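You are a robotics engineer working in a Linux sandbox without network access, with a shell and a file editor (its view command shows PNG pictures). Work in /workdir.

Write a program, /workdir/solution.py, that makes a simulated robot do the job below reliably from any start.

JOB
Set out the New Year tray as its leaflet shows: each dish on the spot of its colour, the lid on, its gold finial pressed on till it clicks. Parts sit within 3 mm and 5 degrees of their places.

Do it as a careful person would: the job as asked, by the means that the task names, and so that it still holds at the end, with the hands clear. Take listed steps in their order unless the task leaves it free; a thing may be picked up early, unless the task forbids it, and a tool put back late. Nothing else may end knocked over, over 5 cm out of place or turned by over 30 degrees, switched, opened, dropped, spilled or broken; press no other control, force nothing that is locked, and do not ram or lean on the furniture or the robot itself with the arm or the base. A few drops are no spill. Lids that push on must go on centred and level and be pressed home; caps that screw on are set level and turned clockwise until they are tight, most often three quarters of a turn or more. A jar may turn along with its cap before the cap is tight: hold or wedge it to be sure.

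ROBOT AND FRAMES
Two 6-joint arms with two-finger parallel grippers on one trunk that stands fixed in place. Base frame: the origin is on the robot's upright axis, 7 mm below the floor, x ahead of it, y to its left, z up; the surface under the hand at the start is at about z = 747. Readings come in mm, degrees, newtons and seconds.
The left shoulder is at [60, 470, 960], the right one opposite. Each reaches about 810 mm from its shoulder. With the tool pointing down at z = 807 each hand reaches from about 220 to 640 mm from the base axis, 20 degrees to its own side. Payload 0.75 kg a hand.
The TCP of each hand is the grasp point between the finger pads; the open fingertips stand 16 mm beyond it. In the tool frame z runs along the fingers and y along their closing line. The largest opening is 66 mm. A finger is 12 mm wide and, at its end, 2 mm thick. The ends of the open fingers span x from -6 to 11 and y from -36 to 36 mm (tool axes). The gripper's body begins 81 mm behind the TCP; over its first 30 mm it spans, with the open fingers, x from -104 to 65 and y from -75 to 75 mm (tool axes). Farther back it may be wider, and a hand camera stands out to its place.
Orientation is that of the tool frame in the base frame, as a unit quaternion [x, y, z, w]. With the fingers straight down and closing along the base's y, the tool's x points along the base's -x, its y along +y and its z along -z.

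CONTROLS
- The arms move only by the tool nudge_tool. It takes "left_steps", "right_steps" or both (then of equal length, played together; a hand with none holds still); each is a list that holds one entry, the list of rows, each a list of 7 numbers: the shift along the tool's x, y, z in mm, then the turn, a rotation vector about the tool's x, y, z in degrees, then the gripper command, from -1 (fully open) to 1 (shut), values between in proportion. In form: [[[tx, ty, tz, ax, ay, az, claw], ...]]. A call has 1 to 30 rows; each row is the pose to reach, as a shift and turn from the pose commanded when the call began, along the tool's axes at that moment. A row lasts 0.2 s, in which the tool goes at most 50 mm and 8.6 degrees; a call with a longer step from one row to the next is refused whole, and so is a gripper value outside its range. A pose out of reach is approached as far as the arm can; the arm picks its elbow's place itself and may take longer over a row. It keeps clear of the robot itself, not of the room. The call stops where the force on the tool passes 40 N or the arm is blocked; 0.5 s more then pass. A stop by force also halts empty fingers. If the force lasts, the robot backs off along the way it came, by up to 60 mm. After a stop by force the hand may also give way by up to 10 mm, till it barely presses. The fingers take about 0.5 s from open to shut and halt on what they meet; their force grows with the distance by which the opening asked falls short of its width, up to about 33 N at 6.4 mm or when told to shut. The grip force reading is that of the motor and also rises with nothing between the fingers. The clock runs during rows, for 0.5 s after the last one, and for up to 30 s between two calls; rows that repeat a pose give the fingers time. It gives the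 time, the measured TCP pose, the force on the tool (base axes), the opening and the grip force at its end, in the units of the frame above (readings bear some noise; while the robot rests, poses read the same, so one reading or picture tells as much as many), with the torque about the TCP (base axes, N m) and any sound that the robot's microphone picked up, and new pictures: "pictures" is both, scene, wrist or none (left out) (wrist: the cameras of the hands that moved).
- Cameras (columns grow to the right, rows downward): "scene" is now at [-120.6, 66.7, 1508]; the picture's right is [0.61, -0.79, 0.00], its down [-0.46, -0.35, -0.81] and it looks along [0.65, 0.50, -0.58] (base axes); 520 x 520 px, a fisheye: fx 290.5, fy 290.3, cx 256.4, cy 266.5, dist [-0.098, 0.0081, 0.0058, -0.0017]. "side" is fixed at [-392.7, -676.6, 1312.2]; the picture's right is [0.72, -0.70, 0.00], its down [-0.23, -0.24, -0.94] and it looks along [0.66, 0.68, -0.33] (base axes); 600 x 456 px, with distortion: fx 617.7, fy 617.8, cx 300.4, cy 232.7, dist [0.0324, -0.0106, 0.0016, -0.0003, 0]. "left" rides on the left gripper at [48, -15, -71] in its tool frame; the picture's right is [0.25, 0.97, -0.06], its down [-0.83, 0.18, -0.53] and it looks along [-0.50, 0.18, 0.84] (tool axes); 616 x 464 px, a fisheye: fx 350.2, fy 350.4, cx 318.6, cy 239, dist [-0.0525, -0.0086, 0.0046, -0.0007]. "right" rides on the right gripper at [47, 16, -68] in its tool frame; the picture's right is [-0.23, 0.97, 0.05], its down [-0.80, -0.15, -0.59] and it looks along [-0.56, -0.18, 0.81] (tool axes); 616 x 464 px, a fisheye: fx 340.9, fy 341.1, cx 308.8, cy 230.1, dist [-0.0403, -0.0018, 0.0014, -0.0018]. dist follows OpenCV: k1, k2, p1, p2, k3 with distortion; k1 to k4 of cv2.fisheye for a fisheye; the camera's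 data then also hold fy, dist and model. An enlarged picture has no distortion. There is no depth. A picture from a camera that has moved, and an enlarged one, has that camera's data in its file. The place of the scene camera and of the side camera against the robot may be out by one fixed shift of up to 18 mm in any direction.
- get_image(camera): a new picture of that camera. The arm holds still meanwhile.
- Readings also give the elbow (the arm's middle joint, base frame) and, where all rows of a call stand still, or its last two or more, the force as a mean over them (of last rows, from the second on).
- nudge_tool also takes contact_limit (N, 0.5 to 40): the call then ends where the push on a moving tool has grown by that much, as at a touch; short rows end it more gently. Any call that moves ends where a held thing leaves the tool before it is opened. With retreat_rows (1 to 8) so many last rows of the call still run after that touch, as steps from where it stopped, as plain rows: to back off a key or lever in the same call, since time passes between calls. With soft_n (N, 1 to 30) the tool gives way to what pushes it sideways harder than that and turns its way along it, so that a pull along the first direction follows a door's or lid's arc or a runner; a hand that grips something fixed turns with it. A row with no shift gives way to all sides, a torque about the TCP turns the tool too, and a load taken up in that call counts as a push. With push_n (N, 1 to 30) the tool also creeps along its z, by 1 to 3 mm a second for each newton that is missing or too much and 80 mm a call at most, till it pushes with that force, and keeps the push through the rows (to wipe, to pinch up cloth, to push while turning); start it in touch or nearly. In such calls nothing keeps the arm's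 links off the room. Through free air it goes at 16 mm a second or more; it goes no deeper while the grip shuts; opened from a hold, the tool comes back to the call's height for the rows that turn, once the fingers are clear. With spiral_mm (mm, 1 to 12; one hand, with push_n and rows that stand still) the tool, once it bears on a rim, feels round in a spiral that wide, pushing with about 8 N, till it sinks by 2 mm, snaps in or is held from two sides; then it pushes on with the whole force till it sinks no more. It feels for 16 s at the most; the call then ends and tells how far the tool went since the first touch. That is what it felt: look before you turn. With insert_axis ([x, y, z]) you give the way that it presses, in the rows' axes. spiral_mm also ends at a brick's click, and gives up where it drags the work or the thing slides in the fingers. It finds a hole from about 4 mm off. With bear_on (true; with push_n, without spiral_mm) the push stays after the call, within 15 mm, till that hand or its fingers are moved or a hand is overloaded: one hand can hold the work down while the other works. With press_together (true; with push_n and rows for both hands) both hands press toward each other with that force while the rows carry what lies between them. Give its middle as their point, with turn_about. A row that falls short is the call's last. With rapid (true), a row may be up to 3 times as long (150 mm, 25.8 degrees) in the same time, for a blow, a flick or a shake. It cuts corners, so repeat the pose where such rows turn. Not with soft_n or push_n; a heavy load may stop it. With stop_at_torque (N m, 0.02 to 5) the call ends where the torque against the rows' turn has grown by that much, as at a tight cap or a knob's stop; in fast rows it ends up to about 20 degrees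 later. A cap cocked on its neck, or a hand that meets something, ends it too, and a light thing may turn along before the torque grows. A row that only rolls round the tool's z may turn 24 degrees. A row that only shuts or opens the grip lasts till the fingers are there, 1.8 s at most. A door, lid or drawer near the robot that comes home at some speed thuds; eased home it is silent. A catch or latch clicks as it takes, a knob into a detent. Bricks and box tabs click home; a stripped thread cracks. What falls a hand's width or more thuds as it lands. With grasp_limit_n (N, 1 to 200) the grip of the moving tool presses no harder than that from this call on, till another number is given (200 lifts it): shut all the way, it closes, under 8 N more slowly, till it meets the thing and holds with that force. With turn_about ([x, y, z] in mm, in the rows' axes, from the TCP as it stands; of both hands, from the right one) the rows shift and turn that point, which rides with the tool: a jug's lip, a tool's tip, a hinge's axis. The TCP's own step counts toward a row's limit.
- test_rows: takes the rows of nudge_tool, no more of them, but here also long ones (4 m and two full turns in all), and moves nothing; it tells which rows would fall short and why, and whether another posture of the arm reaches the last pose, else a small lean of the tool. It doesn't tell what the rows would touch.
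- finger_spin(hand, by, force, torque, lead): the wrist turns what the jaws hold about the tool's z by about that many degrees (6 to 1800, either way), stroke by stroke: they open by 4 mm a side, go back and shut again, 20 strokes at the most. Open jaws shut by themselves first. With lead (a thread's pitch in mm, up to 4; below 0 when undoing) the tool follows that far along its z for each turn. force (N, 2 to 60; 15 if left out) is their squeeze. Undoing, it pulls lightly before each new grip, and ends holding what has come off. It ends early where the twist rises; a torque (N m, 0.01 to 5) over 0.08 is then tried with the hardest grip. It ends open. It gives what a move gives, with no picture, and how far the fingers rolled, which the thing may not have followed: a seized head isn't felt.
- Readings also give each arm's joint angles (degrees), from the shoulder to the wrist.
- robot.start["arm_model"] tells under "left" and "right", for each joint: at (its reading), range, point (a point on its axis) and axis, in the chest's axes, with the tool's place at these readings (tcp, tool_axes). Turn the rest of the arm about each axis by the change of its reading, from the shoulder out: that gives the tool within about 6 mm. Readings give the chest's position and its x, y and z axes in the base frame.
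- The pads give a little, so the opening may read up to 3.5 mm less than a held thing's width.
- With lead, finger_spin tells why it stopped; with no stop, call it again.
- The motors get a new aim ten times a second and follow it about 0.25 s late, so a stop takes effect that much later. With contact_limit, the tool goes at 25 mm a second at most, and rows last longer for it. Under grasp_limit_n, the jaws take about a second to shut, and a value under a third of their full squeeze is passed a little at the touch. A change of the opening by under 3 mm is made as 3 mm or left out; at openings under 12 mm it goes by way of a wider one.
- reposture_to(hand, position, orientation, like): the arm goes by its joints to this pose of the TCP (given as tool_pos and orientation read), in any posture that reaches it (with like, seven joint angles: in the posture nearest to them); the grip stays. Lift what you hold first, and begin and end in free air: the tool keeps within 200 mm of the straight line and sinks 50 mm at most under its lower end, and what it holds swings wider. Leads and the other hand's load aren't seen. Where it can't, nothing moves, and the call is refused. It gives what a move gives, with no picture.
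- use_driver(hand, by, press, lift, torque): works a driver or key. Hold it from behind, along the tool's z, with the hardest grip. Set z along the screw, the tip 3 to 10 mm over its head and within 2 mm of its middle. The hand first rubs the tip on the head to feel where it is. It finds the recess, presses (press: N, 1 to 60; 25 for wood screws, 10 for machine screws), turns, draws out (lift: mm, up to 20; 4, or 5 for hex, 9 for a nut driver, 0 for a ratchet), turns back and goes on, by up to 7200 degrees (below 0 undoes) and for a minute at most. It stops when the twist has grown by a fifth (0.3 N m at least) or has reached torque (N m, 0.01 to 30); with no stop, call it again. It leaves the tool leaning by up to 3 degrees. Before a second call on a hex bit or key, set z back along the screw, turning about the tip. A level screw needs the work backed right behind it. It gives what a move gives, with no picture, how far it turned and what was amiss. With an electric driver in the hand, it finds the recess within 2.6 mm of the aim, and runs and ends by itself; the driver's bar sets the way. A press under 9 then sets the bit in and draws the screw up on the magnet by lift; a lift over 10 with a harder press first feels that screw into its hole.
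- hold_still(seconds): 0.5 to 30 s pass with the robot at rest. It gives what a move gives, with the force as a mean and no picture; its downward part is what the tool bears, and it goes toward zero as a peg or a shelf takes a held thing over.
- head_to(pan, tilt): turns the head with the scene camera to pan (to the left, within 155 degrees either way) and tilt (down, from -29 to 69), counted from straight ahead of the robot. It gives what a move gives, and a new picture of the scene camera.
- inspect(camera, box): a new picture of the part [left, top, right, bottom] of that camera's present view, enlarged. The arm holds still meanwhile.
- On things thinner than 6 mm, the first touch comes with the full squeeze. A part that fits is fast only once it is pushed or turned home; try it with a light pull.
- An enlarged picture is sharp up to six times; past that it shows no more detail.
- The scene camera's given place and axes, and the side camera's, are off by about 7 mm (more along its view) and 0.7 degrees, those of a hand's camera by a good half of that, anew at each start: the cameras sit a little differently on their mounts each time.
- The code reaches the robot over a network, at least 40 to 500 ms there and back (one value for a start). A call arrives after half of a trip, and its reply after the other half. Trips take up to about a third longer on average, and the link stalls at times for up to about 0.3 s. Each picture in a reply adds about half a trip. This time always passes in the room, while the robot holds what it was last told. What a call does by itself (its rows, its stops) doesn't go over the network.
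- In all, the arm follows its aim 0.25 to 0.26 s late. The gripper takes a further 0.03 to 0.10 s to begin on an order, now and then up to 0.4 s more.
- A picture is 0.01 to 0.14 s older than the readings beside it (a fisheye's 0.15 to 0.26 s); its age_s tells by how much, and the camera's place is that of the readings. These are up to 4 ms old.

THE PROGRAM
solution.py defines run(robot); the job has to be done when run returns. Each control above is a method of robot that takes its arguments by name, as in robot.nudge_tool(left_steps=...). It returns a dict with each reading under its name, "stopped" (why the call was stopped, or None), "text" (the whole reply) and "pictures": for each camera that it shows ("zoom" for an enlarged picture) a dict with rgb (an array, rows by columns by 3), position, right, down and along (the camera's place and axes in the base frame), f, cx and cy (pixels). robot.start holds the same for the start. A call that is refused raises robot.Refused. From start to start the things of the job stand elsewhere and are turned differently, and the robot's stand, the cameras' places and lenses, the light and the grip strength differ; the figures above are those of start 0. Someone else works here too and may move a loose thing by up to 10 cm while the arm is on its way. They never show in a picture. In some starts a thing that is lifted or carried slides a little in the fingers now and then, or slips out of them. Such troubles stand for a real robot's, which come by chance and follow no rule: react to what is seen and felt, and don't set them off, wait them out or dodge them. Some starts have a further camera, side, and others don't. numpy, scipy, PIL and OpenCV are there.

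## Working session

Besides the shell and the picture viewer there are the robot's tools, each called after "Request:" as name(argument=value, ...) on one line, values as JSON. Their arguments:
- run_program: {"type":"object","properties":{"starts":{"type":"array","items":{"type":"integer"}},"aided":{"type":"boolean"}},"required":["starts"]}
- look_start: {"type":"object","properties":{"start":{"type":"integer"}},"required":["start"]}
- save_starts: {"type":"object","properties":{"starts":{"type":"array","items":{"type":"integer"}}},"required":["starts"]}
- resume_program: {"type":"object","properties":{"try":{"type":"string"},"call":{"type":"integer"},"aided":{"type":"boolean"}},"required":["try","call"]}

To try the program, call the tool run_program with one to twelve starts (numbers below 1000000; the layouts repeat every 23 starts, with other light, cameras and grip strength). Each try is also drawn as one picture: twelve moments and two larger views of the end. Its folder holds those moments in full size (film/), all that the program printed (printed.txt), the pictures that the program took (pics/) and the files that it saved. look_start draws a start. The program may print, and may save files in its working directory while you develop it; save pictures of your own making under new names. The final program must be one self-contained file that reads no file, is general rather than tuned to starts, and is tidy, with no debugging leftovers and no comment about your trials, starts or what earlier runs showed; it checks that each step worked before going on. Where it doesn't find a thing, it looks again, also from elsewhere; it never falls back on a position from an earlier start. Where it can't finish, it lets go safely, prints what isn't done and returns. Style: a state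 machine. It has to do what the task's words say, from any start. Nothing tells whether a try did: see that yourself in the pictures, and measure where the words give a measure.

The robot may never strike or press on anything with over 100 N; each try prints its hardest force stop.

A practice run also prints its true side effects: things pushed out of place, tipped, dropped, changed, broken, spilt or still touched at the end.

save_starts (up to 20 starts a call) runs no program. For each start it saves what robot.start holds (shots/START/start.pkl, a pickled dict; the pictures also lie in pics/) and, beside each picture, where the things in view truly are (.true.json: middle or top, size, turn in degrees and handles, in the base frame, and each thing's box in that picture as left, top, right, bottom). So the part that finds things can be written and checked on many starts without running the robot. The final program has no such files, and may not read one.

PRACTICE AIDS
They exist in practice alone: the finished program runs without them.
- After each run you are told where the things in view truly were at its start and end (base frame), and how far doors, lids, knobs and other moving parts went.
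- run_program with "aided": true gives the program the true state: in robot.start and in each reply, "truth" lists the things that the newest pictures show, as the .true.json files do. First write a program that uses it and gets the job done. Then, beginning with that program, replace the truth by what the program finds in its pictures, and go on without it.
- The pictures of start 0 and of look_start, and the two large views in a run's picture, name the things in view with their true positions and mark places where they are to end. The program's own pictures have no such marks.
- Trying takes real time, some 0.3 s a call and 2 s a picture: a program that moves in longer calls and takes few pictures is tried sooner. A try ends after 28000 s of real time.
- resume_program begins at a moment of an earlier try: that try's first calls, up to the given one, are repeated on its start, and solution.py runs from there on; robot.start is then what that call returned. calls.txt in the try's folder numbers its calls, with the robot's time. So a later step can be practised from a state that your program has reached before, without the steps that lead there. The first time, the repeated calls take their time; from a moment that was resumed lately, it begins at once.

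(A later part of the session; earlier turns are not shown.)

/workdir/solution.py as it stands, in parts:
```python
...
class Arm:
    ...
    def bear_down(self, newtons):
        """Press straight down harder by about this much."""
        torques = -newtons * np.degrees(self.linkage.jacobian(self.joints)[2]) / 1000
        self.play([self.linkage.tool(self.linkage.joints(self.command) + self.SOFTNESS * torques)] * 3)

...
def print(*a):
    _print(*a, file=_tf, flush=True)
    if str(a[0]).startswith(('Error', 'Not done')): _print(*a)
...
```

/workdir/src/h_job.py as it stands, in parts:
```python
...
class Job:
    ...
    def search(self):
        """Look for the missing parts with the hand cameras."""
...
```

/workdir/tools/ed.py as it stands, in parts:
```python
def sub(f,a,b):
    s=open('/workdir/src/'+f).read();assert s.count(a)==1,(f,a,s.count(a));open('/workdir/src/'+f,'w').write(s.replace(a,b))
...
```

```bash
cd /workdir && cat src/h_job.py
```

```text
# ---------------------------------------------------------------- the job

MOST_MOVES, MOST_SETBACKS_IN_A_ROW = 60, 8
TRAVEL_HEIGHT, HOVER = 125.0, 50.0
EMPTY_GAP, UNSURE_HEIGHT = 0.8, 12.0
# How thick a finger is where its sloping back is to meet the cup's rim.
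FINGER_AT_RIM = 6.5
# The ways in which a part may have left the pose in which it was last seen.
PUSHED, TIPPED, TURNED = spread(45, 1, 0, 4), spread(10, 10, 7, 8), spread(0, 0, 0, 30)
# What the numerical libraries raise when a picture shows too little to work with.
FAILED_FIT = (ValueError, QhullError, cv2.error)


class Job:
    """The state machine. Each state is a method that does one step and returns the next state."""

    def __init__(self, robot):
        self.robot, self.head = robot, Head(robot)
        self.hands = [Hand(robot, side) for side in ("left", "right")]
        self.table = None
        self.surveyed = self.clicked = False
        self.moves = self.setbacks = 0
        self.hand = self.part = self.grip = self.origin = self.anchor = self.target = self.first_step = None
        self.holding = self.placing = self.returning = False

    def run(self):
        state = self.prepare
        while state:
            try:
                state = state()
            except (Setback, self.robot.Refused, *FAILED_FIT) as trouble:
                print(f"Setback in {state.__name__}: {trouble}")
                self.setbacks += 1
                state = self.recover if self.setbacks <= MOST_SETBACKS_IN_A_ROW else self.finish
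            except Impasse as trouble:
                print(f"Cannot go on: {trouble}")
                state = self.finish

    # ---- looking round

    def prepare(self):
        """Find and measure the tray, then the board and the leaflet."""
        self.park()
        for aim in Head.AIMS:
            self.head.turn_to(aim)
            view = self.head.overview()
            rough = find_tray(view)
            if rough:
                break
        else:
            raise Impasse("the tray is not to be seen")
        tray = self.nearest_hand(rough).gauge(rough)
        seen = inv(rough.frame) @ view.camera
        view.camera = tray.frame @ pose(seen[:3, 3] * tray.scale / rough.scale, seen[:3, :3])
        self.head.correction = view.camera @ inv(camera_of(self.head.picture))
        table = Table(view, tray)
        table.find_board(view)
        self.park()
        for aim in Head.AIMS:
            self.head.turn_to(aim)
            table.read_leaflet(self.head.view(tray.frame[:3, 3] + grid((170, 380), (-330, 300), (0, 270))))
            if table.leaflet:
                self.table = table
                table.discover(view)
                self.surveyed = not table.missing()
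                return self.choose if self.surveyed else self.survey
        raise Impasse("the leaflet cannot be read")

    def survey(self):
        """See where everything is now, looking from elsewhere for what is missing."""
        self.park()
        for aim in Head.AIMS:
            self.head.turn_to(aim)
            view = self.head.overview()
            if self.table.confirm(view):
                self.table.discover(view)
                self.surveyed = True
                if not self.table.missing():
                    return self.choose
        if not self.surveyed:
            raise Setback("the tray is no longer to be seen")
        return self.search

    def search(self):
        """Look for the missing parts with the hand cameras."""
        table = self.table
        for hand in self.hands:
            self.park(but=hand)
            shoulder = np.r_[hand.linkage.shoulder[:2], table.level]
            toward = heading(table.tray.frame[:3, 3] - shoulder)
            last_places = [np.r_[table.lost[step].frame[:2, 3], table.level] for step in table.missing() if step in table.lost]
            sweep = [shoulder + 430 * bearing(azimuth) for azimuth in (toward - 40, toward - 10, min(toward + 30, 40))]
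            for spot in [spot for spot in last_places if norm(spot - shoulder) < 700] + sweep:
                table.discover(hand.overlook(spot, self.floor))
                if not table.missing():
                    return self.choose
        return self.choose

    def verify(self):
        """Look from above at a part whose height the head camera could not tell."""
        table, part = self.table, self.part
        hand = self.hand = self.nearest_hand(table.tray)
        self.park(but=hand)
        view, group = hand.overlook(np.r_[part.middle[:2], table.level], self.floor), table.tray_group(part)
        hand.sight(view, group, table.besides(*group))
        if not hand.sight(view, [part], [], (TIPPED,)) or part.doubt[2, 2] > UNSURE_HEIGHT ** 2:
            table.lose(part)
            raise Setback(f"the {part} is not where it seemed to be")
        return self.choose

    def choose(self):
        """Plan the next move, in the leaflet's order."""
        table, steps = self.table, self.table.open_steps()
        if self.clicked:
            return self.finish
        self.part = max(table.besides(), key=lambda part: part.doubt[2, 2])
        if self.part.doubt[2, 2] > UNSURE_HEIGHT ** 2:
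            return self.verify
        step = steps[0] if steps else ("finial", "")
        if step[0] == "lid" and not self.surveyed:
            return self.survey
        parts = [part for part in table.having(*step) if not (steps and table.in_place(part))]
        move = None if table.missing()[step] else next_move(table, self.hands, parts, self.setbacks)
        if not self.surveyed and not (move and table.in_place(move.part.at(move.place))):
            return self.survey
        if move is None:
            raise Setback(f"the {name_of(*step)} " + ("is not to be seen" if table.missing()[step] else "cannot be taken"))
        self.moves += 1
        if self.moves > MOST_MOVES:
            raise Impasse("the parts do not stay in their places")
        self.hand, self.part, self.grip, self.origin = move.hand, move.part, move.grip, move.part.frame
        self.head_for(move.place)
        self.first_step = self.tip_over if move.tipping else self.approach
        return self.first_step if self.hand.deviation.sightings else self.take_bearings

    def take_bearings(self):
        """Learn how an arm deviates from all that its camera sees, since any one thing may have been moved."""
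        self.park(but=self.hand)
        view = self.hand.overlook(self.part.frame[:3, 3], self.floor)
        if not self.hand.sight(view, [replace(part, doubt=spread(2, 1, 0.3, 0.5)) for part in self.table.besides()], []):
            raise Setback(f"the {self.hand.side} hand's camera does not find the parts")
        return self.first_step

    # ---- moving one part

    def approach(self):
        """Hover over the part and find it with the hand camera."""
        hand, part = self.hand, self.part
        self.park(but=hand)
        hand.opening = self.width + 14
        hand.travel(raised(part.frame, HOVER + 2 * np.sqrt(part.doubt[2, 2])) @ self.grip, self.floor)
        view = hand.look()
        self.find_part(view)
        for other in self.table.besides(part, *self.table.tray_group()):
            if other.beside(moved(part.frame @ self.grip, FINGERTIP)) < 25:
                hand.sight(view, [other], self.table.besides(other))
        return self.grasp

    def grasp(self):
        """Straddle the part, shut the fingers and check that it is between them."""
        hand, part = self.hand, self.part
        room = min(*room_for((part.frame @ self.grip)[None], self.width + 8, self.table.obstacles(part)),
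                   *room_inside(part, self.grip[None], self.width + 8) + 3)
        if room < 7:
            hand.opening = self.width + max(room + 4, 7)
        self.come_over(lambda: part.frame @ raised(self.grip, 19), self.find_part)
        self.surveyed, aim = False, part.frame @ self.grip
        hand.move(aim, 6)
        if hand.tool[2, 3] > aim[2, 3] + 2 or apart(hand.tool, aim) > (1.8 if self.width > 5 else 3):
            hand.settle(aim, 1.2)
        if hand.tool[2, 3] > aim[2, 3] + 4:
            raise Setback(f"the fingers do not get down on the {part}")
        hand.set_opening(0)
        if not self.has_hold():
            hand.set_opening(hand.gap + 6)
            raise Setback(f"the fingers did not close on the {part}")
        self.holding, self.returning, hand.clicks = True, False, 0
        self.grip = self.grip @ pose((inv(part.frame @ self.grip) @ hand.tool)[:3, 3] * [1, 0, 1])
        return self.press if part.kind == "finial" and norm(difference(part.frame, self.goal)[:3]) < 5 else self.lift

    def lift(self):
        """Raise the part a little and see how it hangs in the fingers."""
        self.hand.move(raised(self.hand.tool, 10), 4)
        self.check_hold(self.hand.look())
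        return self.carry

    def carry(self):
        """Take the part, level, to above its goal, passing just over what stands in the way."""
        hand, part = self.hand, self.part
        part.frame = hand.tool @ inv(self.grip)
        others = self.table.besides(part)
        way = route(hand, part, self.grip, raised(self.goal, 40))
        tops = [other.hull()[:, 2].max() for other in others if other.beside(way[:, :3, 3]).min() < part.radius + 15]
        way[:, 2, 3] = max([self.table.level + DISH_HEIGHT * part.scale, *tops]) + 11
        if tilt_of(part.frame) > 10:
            hand.move(raised(hand.tool, max(way[0, 2, 3] - part.hull()[:, 2].min(), 0)), 8)
        for _ in range(3):
            hand.move(way[0] @ self.grip, 12)
            if hand.tool[2, 3] > (way[0] @ self.grip)[2, 3] - 3:
                break
        hand.regain_command()
        hand.follow(hand.paced([hand.posture(frame @ self.grip) for frame in way], 22))
        self.watch()
        return self.lower

    def lower(self):
        """Bring the part down, lining it up above each edge that it has to pass."""
        hand, kind = self.hand, self.part.kind
        for attempt in range(4):
            for height in self.gates():
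                self.line_up(height)
            height = self.release_height()
            hand.move(raised(self.goal, height - 0.3) @ self.grip, 3, free=False)
            aside, high = self.watch()
            for _ in range(HANDLING[kind].pushes if self.placing else 0):
                if high < height + 0.8 or aside > 2.5 or (kind == "dish" and high > height + 4):
                    break
                hand.bear_down(3)
                aside, high = self.watch()
            if self.placing and kind in ("cup", "finial") and high < 5:
                return self.span_cup if kind == "cup" else self.press
            if high < height + (2.5 if self.placing else 6 + 3 * attempt):
                return self.regrip if self.placing and kind == "dish" and high > 1.2 else self.release
            hand.move(raised(hand.tool, 10), 4)
        raise Setback(f"the {self.part} does not go down into its place")

    def regrip(self):
        """Let a dish sink the last of its way, then take it again, since it may stick and need a push."""
        hand = self.hand
        hand.relax()
        hand.set_opening(hand.gap + 2 * HANDLING["dish"].release)
        hand.set_opening(0)
        return self.press if self.has_hold() else self.release

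    def span_cup(self):
        """The cup fits its ring snugly and tilts if pushed on one side, so set the open fingers on both sides of its rim."""
        hand, cup = self.hand, self.part
        self.let_go()
        cup.frame = self.goal
        grip, hand.opening = centred_grip(hand, cup), 2 * (cup.scale * (CUP_RADIUS - CUP_WALL) - FINGER_AT_RIM)
        hand.travel(raised(self.goal, HOVER) @ grip, self.floor)
        self.find_anchor(hand.look())
        self.come_over(lambda: self.goal @ raised(grip, 19), self.find_anchor)
        hand.move(self.goal @ grip, 4, free=False)
        return self.press

    def press(self):
        """Press the part home, harder and harder, till it clicks or has had the force that it may take."""
        hand, most = self.hand, HANDLING[self.part.kind].force
        for _ in range(int(0.58 * most)):
            if hand.clicks or hand.force[2] > most:
                break
            hand.bear_down(3)
        self.clicked = self.part.kind == "finial" and hand.clicks > 0
        return self.release

    def release(self):
        """Let go, draw back and check where the part stands."""
        hand, part, table = self.hand, self.part, self.table
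        self.let_go()
        part.frame = self.goal
        view = hand.look()
        self.find_anchor(view)
        fit, seen = table.measure(view, part, spread(2.5, 2.5, 3, 2.5))
        if fit.match < 0.5:
            table.lose(part)
            raise Setback(f"the {part} is not where it was put")
        part.frame, part.doubt = seen.frame, seen.doubt
        if self.placing and not table.in_place(part):
            raise Setback(f"the {part} does not sit in its place")
        if self.placing and part.kind == "finial" and not self.clicked:
            raise Setback("the finial has not clicked")
        if self.returning:
            return self.survey
        if self.placing:
            self.setbacks = 0
        return self.choose

    # ---- trouble and the end

    def tip_over(self):
        """Push a part that lies on its side back onto its foot, then see how it stands."""
        hand, part = self.hand, self.part
        self.park(but=hand)
        self.find_part(hand.overlook(np.r_[part.middle[:2], self.table.level], self.floor))
        self.surveyed, hand.opening, start = False, TIPPING_GAP, part.frame @ self.grip
        hand.travel(start, self.floor)
        hand.move(pose(-(TIPPING_RUN_UP + part.height) * bearing(heading(part.frame[:3, 2]))) @ start, 4, free=False)
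        return self.survey

    def recover(self):
        """Put down what is still held, then look at everything again."""
        self.surveyed = False
        if self.holding and self.hand.gap < EMPTY_GAP:
            self.holding = False
            self.part.frame = self.hand.tool @ inv(self.grip)
            self.table.lose(self.part)
        if self.holding and not self.returning:
            spot = Planner(self.table, self.hands, self.part, 0).resting_place(self.hand, self.grip)
            self.head_for(self.origin if spot is None else spot)
            self.returning = True
            return self.carry
        self.set_down()
        if self.hand and self.setbacks % 3 == 0:
            self.park()
            self.hand.deviation = Deviation(self.hand.linkage)
        return self.survey if self.table else self.prepare

    def finish(self):
        """Let go, draw both hands back and tell how the job stands."""
        for step in (self.set_down, self.park):
            try:
                step()
            except (Setback, self.robot.Refused) as trouble:
                print(f"While drawing back: {trouble}")
        undone = [name_of(*step) for step in (self.table.open_steps() if self.table else WANTED)]
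        if undone or not self.clicked:
            print("Not done:", ", ".join(undone) or "the finial has not clicked")
        else:
            print("Done: the dishes are on their spots, the lid is on and the finial has clicked.")

    # ---- helpers of the states

    @property
    def floor(self):
        return (self.table.level if self.table else TABLE_HEIGHT + 30) + TRAVEL_HEIGHT

    @property
    def width(self):
        return HANDLING[self.part.kind].width * self.part.scale

    @property
    def foot(self):
        """The points of the part that are lined up; how a round part is turned hardly matters."""
        return DISH_CORNERS if self.part.kind == "dish" else circle(0.3 * self.part.radius)

    @property
    def goal(self):
        return self.anchor.frame @ self.target if self.placing else self.target

    def head_for(self, place):
        """A place in the tray or on the lid moves with it; any other is fixed."""
        self.placing = self.table.in_place(self.part.at(place))
        self.anchor = self.table.having("lid")[0] if self.placing and self.part.kind == "finial" else self.table.tray
        self.target = inv(self.anchor.frame) @ place if self.placing else place

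    def park(self, but=None):
        for hand in self.hands:
            if hand is not but:
                hand.park(self.floor)

    def nearest_hand(self, part):
        return min(self.hands, key=lambda hand: norm(part.middle - hand.linkage.shoulder))

    def has_hold(self):
        return max(self.width - 4, EMPTY_GAP) < self.hand.gap < self.width + 2.5

    def come_over(self, aim, find):
        """Bring the empty hand to the pose that aim gives, until what it finds in its pictures agrees."""
        for _ in range(4):
            self.hand.settle(aim(), 1.2)
            find(self.hand.look())
            if apart(self.hand.tool, aim()) < 2.5:
                return
        raise Setback(f"the hand does not come to rest over the {self.part}")

    def find_part(self, view):
        """See the part with the hand camera, and check that it lies as the plan took it to."""
        hand, part = self.hand, self.part
        if not hand.sight(view, [part], self.table.besides(part), (PUSHED, TIPPED, PUSHED + TURNED)):
            self.table.lose(part)
            raise Setback(f"the {part} is not where it was")
        part.frame = right_way_round(view, part)
        if part.gone_from(self.origin) > 12:
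            raise Setback(f"the {part} has been moved")
        if hand.linkage.margin(hand.posture(part.frame @ self.grip)) < 2:
            raise Setback(f"the {part} is out of reach")

    def find_anchor(self, view):
        """Check the hand's pose against the tray or the lid, or against the parts round a free spot."""
        hand, table = self.hand, self.table
        if not self.placing:
            others = [other for other in table.besides(self.part, *table.tray_group()) if view.shows(other.hull()).mean() > 0.6]
            for other in sorted(others, key=lambda other: apart(other.frame, self.goal))[:2]:
                hand.sight(view, [other], table.besides(other))
            return
        group = table.tray_group(self.part)
        shown = group if self.anchor is table.tray else [self.anchor]
        before = self.anchor.frame
        if not hand.sight(view, shown, table.besides(*shown), (PUSHED,)):
            raise Setback(f"the {self.anchor} is not where it was")
        if shown is not group:
            shift(table.tray_group(self.part, self.anchor), self.anchor.frame @ inv(before) @ table.tray.frame)
        if apart(self.anchor.frame, before) > 10:
            raise Setback(f"the {self.anchor} has moved")

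    def check_hold(self, view):
        if not self.has_hold():
            raise Setback(f"the {self.part} has slipped out")
        self.grip = self.hand.grip_on(view, self.part, self.grip, self.table.besides(self.part))
        self.part.frame = self.hand.tool @ inv(self.grip)

    def watch(self):
        """See the held part and its goal in one picture. Tells how far aside and how high its foot is."""
        view, part = self.hand.look(), self.part
        self.check_hold(view)
        self.find_anchor(view)
        part.frame = self.hand.tool @ inv(self.grip)
        errors = part.outer(self.foot) - part.at(self.goal).outer(self.foot)
        return norm(errors[:, :2], axis=1).max(), errors[:, 2].mean()

    def gates(self):
        """Heights over the goal at which the part's foot is just above edges that it has to pass."""
        edges = {"cup": [DIVIDER_TOP - TRAY_FLOOR], "dish": [DISH_HEIGHT, RIM_TOP - TRAY_FLOOR, DIVIDER_TOP - TRAY_FLOOR],
                 "lid": [DISH_HEIGHT, RIM_TOP - TRAY_FLOOR], "finial": [STUD_TOP - FLANGE_TOP]}
        return self.part.scale * np.array(edges[self.part.kind] if self.placing else [DISH_HEIGHT]) + 3

    def line_up(self, height):
        """Bring the held part to so high over its goal, until the camera agrees."""
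        tolerance = 0.9 if self.placing and height < 25 else 1.8
        for attempt in range(4):
            foot = moved(inv(self.grip), self.part.scale * self.foot)
            self.hand.settle(raised(self.goal, height) @ self.grip, tolerance, foot)
            aside = self.watch()[0]
            if aside < tolerance * (1.25 + 0.25 * attempt):
                return
        if aside > 5:
            raise Setback(f"the {self.part} cannot be lined up")

    def release_height(self):
        """Between close neighbours the part is let go a little high, where the fingers have room to open."""
        heights = np.arange(0, 4.0)
        tools = np.array([raised(self.goal, height) @ self.grip for height in heights])
        room = room_for(tools, self.width + 2 * HANDLING[self.part.kind].release, self.table.besides(self.part))
        return heights[min((room < -0.7).sum(), len(heights) - 1)]

    def let_go(self):
        hand = self.hand
        with suppress(Setback):
            hand.relax()
        if self.holding:
            self.holding = False
            hand.set_opening(hand.gap + 2 * HANDLING[self.part.kind].release)
        tool = hand.tool
        hand.move(raised(tool, 14), 4)
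        hand.move(raised(tool, HOVER), 20)

    def set_down(self):
        """As a last resort, lower what is held onto whatever is under it, and let go."""
        if self.holding:
            hand = self.hand
            with suppress(Setback):
                for _ in range(30):
                    before = hand.tool
                    hand.move(raised(before, -5), 3, free=False)
                    if hand.tool[2, 3] > before[2, 3] - 1:
                        break
            self.let_go()


def run(robot):
    Job(robot).run()
```

```bash
cd /workdir && cat src/d_arm.py && cat tools/ed.py tools/ends.py
```

```text
# ---------------------------------------------------------------- arms

FULL_OPENING = 66.0
ROW_TURN = 7.0
RUN_UP = 14.0


class Linkage:
    """Kinematics of an arm. Joints: azimuth, shoulder, elbow bend, roll, wrist bend, spin."""

    AXES = (2, 1, 1, 2, 1, 2)

    def __init__(self, model, chest):
        real = [k for k, (low, high) in enumerate(model["range"]) if high > low]
        points = moved(chest, np.array(model["point"])[real])
        axes = np.array(model["axis"])[real] @ chest[:3, :3].T
        rotation = Rotation.from_matrix(np.transpose(model["tool_axes"])).as_matrix()
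        tool = chest @ pose(model["tcp"], rotation)
        self.shoulder = points[1]
        self.upper = norm(points[2] - points[1])
        self.fore = norm(points[4] - points[2])
        self.hand = norm(tool[:3, 3] - points[4])
        joints = self.joints(tool)
        signs = np.sign((self.jacobian(joints)[3:].T * axes).sum(1))
        ends = joints[:, None] + signs[:, None] * (np.array(model["range"]) - np.array(model["at"])[:, None])[real]
        self.low, self.high = ends.min(1), ends.max(1)
        self.low[[2, 4]] = 8.0, 12.0

    def frames(self, joints):
        frame, result = pose(self.shoulder), []
        for axis, angle, link in zip(self.AXES, joints, (0, self.upper, self.fore, 0, 0, self.hand)):
            result.append(frame)
            rotation = turn(np.eye(3)[axis] * angle)
            frame = frame @ pose(link * rotation[:, 2], rotation)
        return result + [frame]

    def tool(self, joints):
        return self.frames(joints)[-1]

    def jacobian(self, joints):
        """Shift and turn of the tool for one degree of each joint."""
        *frames, tool = self.frames(joints)
        axes = np.array([frame[:3, axis] for frame, axis in zip(frames, self.AXES)])
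        levers = tool[:3, 3] - np.array([frame[:3, 3] for frame in frames])
        return np.r_[np.radians(np.cross(axes, levers)).T, axes.T]

    def joints(self, tools):
        """Elbow-up postures for tool poses; the arm is stretched where they are too far."""
        x, y, z = (tools[..., :3, 3] - self.hand * tools[..., :3, 2] - self.shoulder).T
        cosine = (x * x + y * y + z * z - self.upper ** 2 - self.fore ** 2) / (2 * self.upper * self.fore)
        elbow = np.arccos(np.clip(cosine, -1, 1))
        shoulder = np.arctan2(np.hypot(x, y), z) - np.arctan2(
            self.fore * np.sin(elbow), self.upper + self.fore * np.cos(elbow))
        azimuth = np.arctan2(y, x)
        forearm = (turn(np.multiply.outer(np.degrees(azimuth), UP))
                   @ turn(np.multiply.outer(np.degrees(shoulder + elbow), [0, 1, 0])))
        w = np.einsum("...ki,...kj->ij...", forearm, tools[..., :3, :3])
        wrist = np.arctan2(w[1, 2], w[0, 2]), np.arccos(np.clip(w[2, 2], -1, 1)), np.arctan2(w[2, 1], -w[2, 0])
        return np.degrees([azimuth, shoulder, elbow, *wrist]).T

    def margin(self, joints):
        """Room left to the nearest joint limit; a degree of the shoulder counts most."""
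        return (np.minimum(joints - self.low, self.high - joints) * [1, 4, 1, 1, 1, 1.5]).min(-1)

    def loads(self, joints):
        """Rough gravity torque on each joint, with 1 for the shoulder of a stretched arm."""
        *frames, tool = self.frames(joints)
        shoulder, elbow, wrist = (frames[k][:3, 3] for k in (1, 2, 4))
        weights = ((1, 0.35, (shoulder + elbow) / 2), (2, 0.35, (elbow + wrist) / 2),
                   (5, 0.3, 0.6 * wrist + 0.4 * tool[:3, 3]))
        torques = np.zeros(6)
        for last, weight, place in weights:
            for k in range(1, last + 1):
                lever, axis = place - frames[k][:3, 3], frames[k][:3, self.AXES[k]]
                torques[k] += weight * (lever[0] * axis[1] - lever[1] * axis[0])
        return torques / 400


class Deviation:
    """Learns how far the tool truly lies from its reading, as a Gaussian process over postures."""

    WANDER = spread(1.0, 1.0, 0.35, 0.35)
    PLAY = spread(0.5, 0.4, 0.15, 0.2)
    REACH = np.array([25, 25, 40, 25, 30, 90.0])

    def __init__(self, linkage):
        self.linkage = linkage
        self.sightings = []
        self.recent = np.zeros(6)

    def causes(self, joints):
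        """Effect on the tool of joint offsets, sag and a misplaced base, one column for each."""
        jacobian = self.linkage.jacobian(joints)
        lever = self.linkage.tool(joints)[:3, 3] - self.linkage.shoulder
        base_turn = np.r_[np.radians(np.cross(np.eye(3), lever)).T, np.eye(3)]
        return np.c_[jacobian * [1.0, 1.0, 1.5, 2.5, 2.5, 2.5],
                     jacobian * self.linkage.loads(joints) * [0, 1.0, 2.0, 10, 10, 0],
                     np.eye(6)[:, :3] * 6.0, base_turn * 0.4]

    def kernel(self, these, those):
        gaps = (np.array([s[0] for s in these])[:, None] - np.array([s[0] for s in those])) / self.REACH
        near = np.exp(-0.5 * (gaps ** 2).sum(2))
        return np.vstack([s[1] for s in these]) @ np.vstack([s[1] for s in those]).T + np.kron(near, self.WANDER)

    def covariance(self, sightings):
        result = self.kernel(sightings, sightings)
        for k, sighting in enumerate(sightings):
            result[6 * k:6 * k + 6, 6 * k:6 * k + 6] += self.PLAY + sighting[3]
        return result

    def learn(self, joints, error, doubt):
        """Take in an error that was seen with so much doubt."""
        expected, own = self.at(joints), self.doubt(joints)
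        self.sightings = [s for s in self.sightings[-69:] if norm((s[0] - joints) / self.REACH) > 0.12]
        self.sightings.append((joints, self.causes(joints), error, doubt))
        self.precision = inv(self.covariance(self.sightings))
        self.weights = self.precision @ np.concatenate([s[2] for s in self.sightings])
        self.recent = np.zeros(6)
        self.recent = expected + own @ solve(own + doubt, error - expected) - self.at(joints)

    def at(self, joints):
        if not self.sightings:
            return np.zeros(6)
        fading = np.exp(-0.5 * norm((joints - self.sightings[-1][0]) / self.REACH) ** 2)
        return self.kernel([(joints, self.causes(joints))], self.sightings) @ self.weights + fading * self.recent

    def doubt(self, joints):
        unseen = spread(5, 5, 3, 3)
        if not self.sightings:
            return unseen
        here = [(joints, self.causes(joints))]
        link = self.kernel(here, self.sightings)
        return inv(inv(self.kernel(here, here) - link @ self.precision @ link.T + self.PLAY) + inv(unseen))


class Arm:
    """One arm: keeps track of its commanded pose and makes up for the friction of its joints."""

    PARKED = np.array([0, 0, 70, 0, 110, 0.0])
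    LEAST_STEPS = np.array([0.04, 0.08, 0.08, 0.1, 0.1, 0.25])
    # Degrees that each joint gives under one newton metre.
    SOFTNESS = np.array([0.25, 0.2, 0.25, 0.65, 0.65, 0.65])
    # First guess at how far the command leads each joint while that turns back and forward.
    LAGS = np.array([[-0.14, -1.6, -0.6, -0.15, -0.15, -0.2], [0.14, -0.35, -0.15, 0.15, 0.15, 0.2]])
    LAG_DOUBTS = np.array([0.06, 0.15, 0.1, 0.06, 0.06, 0.1])

    def __init__(self, robot, side):
        start = robot.start
        self.robot, self.side = robot, side
        chest = pose(start["chest position"], np.transpose(start["chest axes"]))
        self.linkage = Linkage(start["arm_model"][side], chest)
        self.deviation = Deviation(self.linkage)
        self.clicks = 0
        self.note(start)
        self.command, self.command_known = self.reading, False
        self.opening, self.lags = FULL_OPENING, self.LAGS.copy()

    def note(self, reply):
        rotation = Rotation.from_quat(reply[self.side + "_orientation"]).as_matrix()
        self.reply, self.reading = reply, pose(reply[self.side + "_tool_pos"], rotation)
        self.gap = reply[self.side + "_finger_gap"]
        self.force = np.array(reply.get(self.side + "_mean force", reply[self.side + "_force"]))
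        self.clicks += any(sound in str(reply.get("heard")) for sound in ("snap", "click"))

    @property
    def joints(self):
        return self.linkage.joints(self.reading)

    @property
    def tool(self):
        """Where the tool truly is, as far as that is known."""
        return nudged(self.reading, self.deviation.at(self.joints))

    def posture(self, tool):
        """The joint readings at which the tool truly has this pose."""
        joints = self.linkage.joints(tool)
        for _ in range(3):
            joints = self.linkage.joints(nudged(tool, -self.deviation.at(joints)))
        return joints

    def play(self, commands, **options):
        """Send commanded poses as rows."""
        claw = 1 - 2 * self.opening / FULL_OPENING
        while commands:
            rows = []
            for command in commands[:30]:
                step = inv(self.command) @ command
                rows.append([*map(float, step[:3, 3]), *map(float, turn_vector(step)), float(claw)])
                if norm(rows[-1][3:6]) > 165:
                    break
            self.note(self.robot.nudge_tool(**{self.side + "_steps": [rows]}, **options))
            self.command, commands = commands[len(rows) - 1], commands[len(rows):]
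            if self.reply["stopped"] or "out of reach" in self.reply["text"]:
                self.command, self.command_known = self.at_ease() if self.reply["stopped"] else self.reading, False
                raise Setback(f"the {self.side} arm stopped: {self.reply['stopped'] or 'out of reach'}")

    def regain_command(self):
        """Give the arm, in free air, a commanded pose that is known again."""
        if self.command_known:
            return
        target = self.linkage.tool(np.clip(self.joints, self.linkage.low + 2, self.linkage.high - 2))
        self.note(self.robot.reposture_to(
            hand=self.side, position=target[:3, 3].tolist(),
            orientation=Rotation.from_matrix(target[:3, :3]).as_quat().tolist(),
            like=list(self.reply[self.side + "_joint angles"])))
        self.command, self.command_known = target, not self.reply["stopped"]

    def lag_scale(self, joints):
        """The shoulder's friction grows with its load."""
        return np.array([1, 0.25 + max(self.linkage.loads(joints)[1], 0), 1, 1, 1, 1])

    def lag(self):
        return (self.linkage.joints(self.command) - self.joints) / self.lag_scale(self.joints)

    def follow(self, path, free=True):
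        """Move through postures, one for each row, leading each joint by what it will trail."""
        linkage = self.linkage
        lag, anchor, run, commands = self.lag(), self.joints, np.zeros(6), [self.command]
        for joints in path:
            step = joints - anchor
            moving = abs(step) > self.LEAST_STEPS
            run = np.where(moving, np.where(step * run > 0, run + step, step), run)
            anchor = np.where(moving, joints, anchor)
            usual = np.where(step > 0, self.lags[1], self.lags[0])
            straining = ((lag - usual) * step > 0) & (abs(run) < 0.6)
            lag = np.where(moving & ~straining, usual, lag)
            aim = np.clip(joints + lag * self.lag_scale(joints), linkage.low + 0.5, linkage.high - 0.5)
            last, change = commands[-1], difference(linkage.tool(aim), commands[-1])
            parts = int(max(norm(change[:3]) / 48, norm(change[3:]) / 8.3)) + 1
            commands += [nudged(last, change * (k + 1) / parts) for k in range(parts)]
        self.play(commands[1:] + commands[-1:])
        if free and self.command_known:
            self.learn_lags(run, self.lag() - lag)

    def learn_lags(self, run, excess):
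        """Go mainly by the tool's position, which the robot aims for more exactly than its orientation."""
        jacobian = self.linkage.jacobian(self.joints) * self.lag_scale(self.joints)
        weighted = jacobian.T / np.square([0.4, 0.4, 0.4, 0.35, 0.35, 0.35]) @ jacobian
        change = solve(weighted + np.diag(self.LAG_DOUBTS ** -2), weighted @ excess)
        for k in np.flatnonzero(abs(run) > 0.5):
            self.lags[int(run[k] > 0), k] += 0.6 * np.clip(change[k], -0.4, 0.4)

    def paced(self, postures, stride):
        """One posture for each row on the way through the given ones, with a gentle start and end."""
        postures = np.array([self.joints, *postures])
        tools = [self.linkage.tool(joints) for joints in postures]
        steps = np.array([difference(after, before) for before, after in zip(tools, tools[1:])])
        rows = np.max([norm(steps[:, :3], axis=1) / stride, norm(steps[:, 3:], axis=1) / ROW_TURN,
                       abs(np.diff(postures, axis=0)).max(1) / ROW_TURN], 0)
        rows = np.r_[0, np.cumsum(rows)]
        speeds = np.r_[0.35, 0.7, np.ones(max(int(rows[-1] - 1.1), 0)), 0.7, 0.35] if rows[-1] > 1 else np.ones(2)
        return np.transpose([np.interp(np.cumsum(speeds) / speeds.sum() * rows[-1], rows, angles) for angles in postures.T])

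    def line(self, start, end):
        """Postures on the straight line between two true tool poses."""
        change = difference(end, start)
        count = int(max(norm(change[:3]) / 12, norm(change[3:]) / 8)) + 1
        return [self.posture(nudged(start, change * (k + 1) / count)) for k in range(count)]

    def move(self, tool, stride, free=True):
        self.follow(self.paced(self.line(self.tool, tool), stride), free)

    def travel(self, tool, floor):
        """Take the empty hand to a pose; it swings over with the TCP no lower than the floor."""
        def above(frame):
            return raised(frame, max(floor - frame[2, 3], 0))

        if not self.command_known:
            self.move(above(self.tool), 15)
            self.regain_command()
        swing = np.linspace(self.posture(above(self.tool)), self.posture(above(tool)), 12)
        swing = [self.posture(above(nudged(self.linkage.tool(joints), self.deviation.at(joints)))) for joints in swing]
        self.follow(self.paced(self.line(self.tool, above(self.tool)) + swing, 35))
        if tool[2, 3] < floor:
            self.move(tool, 14)

    def park(self, floor):
        """Hold the hand high, out of the head camera's way."""
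        if abs(self.joints - self.PARKED).max() > 5:
            self.travel(nudged(self.linkage.tool(self.PARKED), self.deviation.at(self.PARKED)), floor)

    def settle(self, tool, tolerance, points=FINGERTIP[None]):
        """Go to a pose, and try again until points that ride on the tool are in place.

        The joints stick and slip over short ways, so each new try takes a run-up from above.
        """
        for attempt in range(5):
            errors = moved(self.tool, points) - moved(tool, points)
            error = max(norm(errors[:, :2], axis=1).max(), abs(errors[:, 2]).max() / 2)
            if error < tolerance * (1 + 0.15 * attempt) or attempt == 4:
                return error
            start = self.tool if errors[:, 2].min() > 4 else raised(tool, RUN_UP)
            self.follow(self.paced(self.line(self.tool, start) + self.line(start, tool), 6))

    def bear_down(self, newtons):
        """Press straight down harder by about this much."""
        torques = -newtons * np.degrees(self.linkage.jacobian(self.joints)[2]) / 1000
        self.play([self.linkage.tool(self.linkage.joints(self.command) + self.SOFTNESS * torques)] * 3)

    def at_ease(self):
        """The commanded pose in which the arm stays where it is and presses on nothing."""
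        return self.linkage.tool(self.joints + self.lags.mean(0) * self.lag_scale(self.joints))

    def relax(self):
        self.play([self.at_ease()] * 3)

    def set_opening(self, opening):
        self.opening = opening
        self.play([self.command] * 3)
def sub(f,a,b):
    s=open('/workdir/src/'+f).read();assert s.count(a)==1,(f,a,s.count(a));open('/workdir/src/'+f,'w').write(s.replace(a,b))
def between(f,a,b,new):
    s=open('/workdir/src/'+f).read();i=s.index(a);j=s.index(b,i);open('/workdir/src/'+f,'w').write(s[:i]+new+s[j:])
"""ends.py file: lines 'start tray(x y z yaw) cup g w b y g w b y lid finial' as 48 numbers"""
import sys,numpy as np
K=[0,45,90,135]*2
for l in open(sys.argv[1]):
    s,*v=l.split();v=np.array(v,float).reshape(12,4);T=v[0];D=v[2:10]
    S=np.linalg.norm(D[:,:2]-T[:2],axis=1).mean()/66.35;base=T[2]-11*S;E=[];Y=[]
    for d,k in zip(D,K):
        dy=(d[3]-T[3]-k+90)%180-90;a=np.radians(d[3]-dy);Y.append(abs(dy))
        E.append(np.linalg.norm(d[:3]-[T[0]+66.35*S*np.cos(a),T[1]+66.35*S*np.sin(a),base+25*S]))
    o=[np.linalg.norm(v[i,:3]-[*T[:2],base+h*S]) for i,h in((1,25),(10,36.5),(11,66.8))]
    print(s,'S %.3f dishes %.1f mm %d deg; cup %.1f lid %.1f finial %.1f (on lid: %.1f)'%(S,max(E),max(Y),*o,np.linalg.norm(v[11,:3]-v[10,:3]-[0,0,30.3*S])))
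```

```bash
cd /workdir && grep -n "HANDLING = " -B16 -A8 src/*.py
```

```text
src/g_plan.py-1-
src/g_plan.py-2-
src/g_plan.py-3-# ---------------------------------------------------------------- planning
src/g_plan.py-4-
src/g_plan.py-5-# How a kind of part is taken: the width between the fingers, how deep they reach and how far the hand
src/g_plan.py-6-# leans (each with its cost), how far each finger opens to let go, how many light pushes may help it
src/g_plan.py-7-# down, and the force with which it may be pressed home.
src/g_plan.py-8-Handling = namedtuple("Handling", "width depths leans release pushes force")
src/g_plan.py-9-WALL_LEANS = {0: 0, 13: 0.4, 25: 1.3, 36: 2.8, 46: 4.5, 55: 7.5}
src/g_plan.py:10:HANDLING = {"dish": Handling(WALL, {10: 0, 7.5: 1}, WALL_LEANS, 2.6, 2, 10),
src/g_plan.py-11-            "cup": Handling(CUP_WALL, {10: 0}, WALL_LEANS, 2.6, 1, 20),
src/g_plan.py-12-            "lid": Handling(12, {9.5: 0}, {0: 0, 8: 0.5, 16: 2, 24: 4.5, 34: 12}, 8, 3, 0),
src/g_plan.py-13-            "finial": Handling(30, {13: 0}, {0: 0, 8: 0.5, 16: 2, 24: 4.5, 36: 12, 50: 20}, 8, 2, 35)}
src/g_plan.py-14-
src/g_plan.py-15-AMPLE_ROOM = 10.0
src/g_plan.py-16-TIPPING_RUN_UP, TIPPING_GAP = 18.0, 6.0
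src/g_plan.py-17-# The front and top of the plate that carries the arms, and the corners of the wrist that may meet it.
src/g_plan.py-18-PLATE_FRONT, PLATE_TOP = 187.0, 850.0
```

```bash
cd /workdir && python - <<'E'
exec(open('tools/ed.py').read())
sub('h_job.py','''FINGER_AT_RIM = 6.5
''','''FINGER_AT_RIM = 6.5
# A push grows in steps of so many newtons. Friction takes a share, so up to so many times the wanted force is asked for.
PUSH_STEP, PUSH_ALLOWANCE = 3.0, 1.75
''')
sub('h_job.py','''        for _ in range(int(0.58 * most)):
            if hand.clicks or hand.force[2] > most:
                break
            hand.bear_down(3)''','''        for _ in range(int(PUSH_ALLOWANCE * most / PUSH_STEP)):
            if hand.clicks or hand.force[2] > most:
                break
            hand.bear_down(PUSH_STEP)''')
sub('h_job.py','''                hand.bear_down(3)
''','''                hand.bear_down(PUSH_STEP)
''')
E
./build.sh final && python - <<'E'
import ast,re,collections
s=open('/workdir/solution.py').read();t=ast.parse(s)
words=collections.Counter(re.findall(r'[A-Za-z_]\w*',s))
names=set()
for n in ast.walk(t):
    if isinstance(n,(ast.FunctionDef,ast.ClassDef)):names.add(n.name)
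    elif isinstance(n,ast.Name) and isinstance(n.ctx,ast.Store):names.add(n.id)
    elif isinstance(n,ast.Attribute) and isinstance(n.ctx,ast.Store):names.add(n.attr)
    elif isinstance(n,ast.alias):names.add(n.asname or n.name)
print([n for n in names if words[n]<2])
print(max(len(l) for l in s.splitlines()))
print([l for l in s.splitlines() if re.search(r'open\(|truth|pickle|imwrite',l)])
E
rm -rf exp/src_final3; cp -r src exp/src_final3; df -h /workdir | tail -1
```

```text
2145 solution.py
['__str__']
132
[]
/dev/vda        252G   10G   72G  13% /
```

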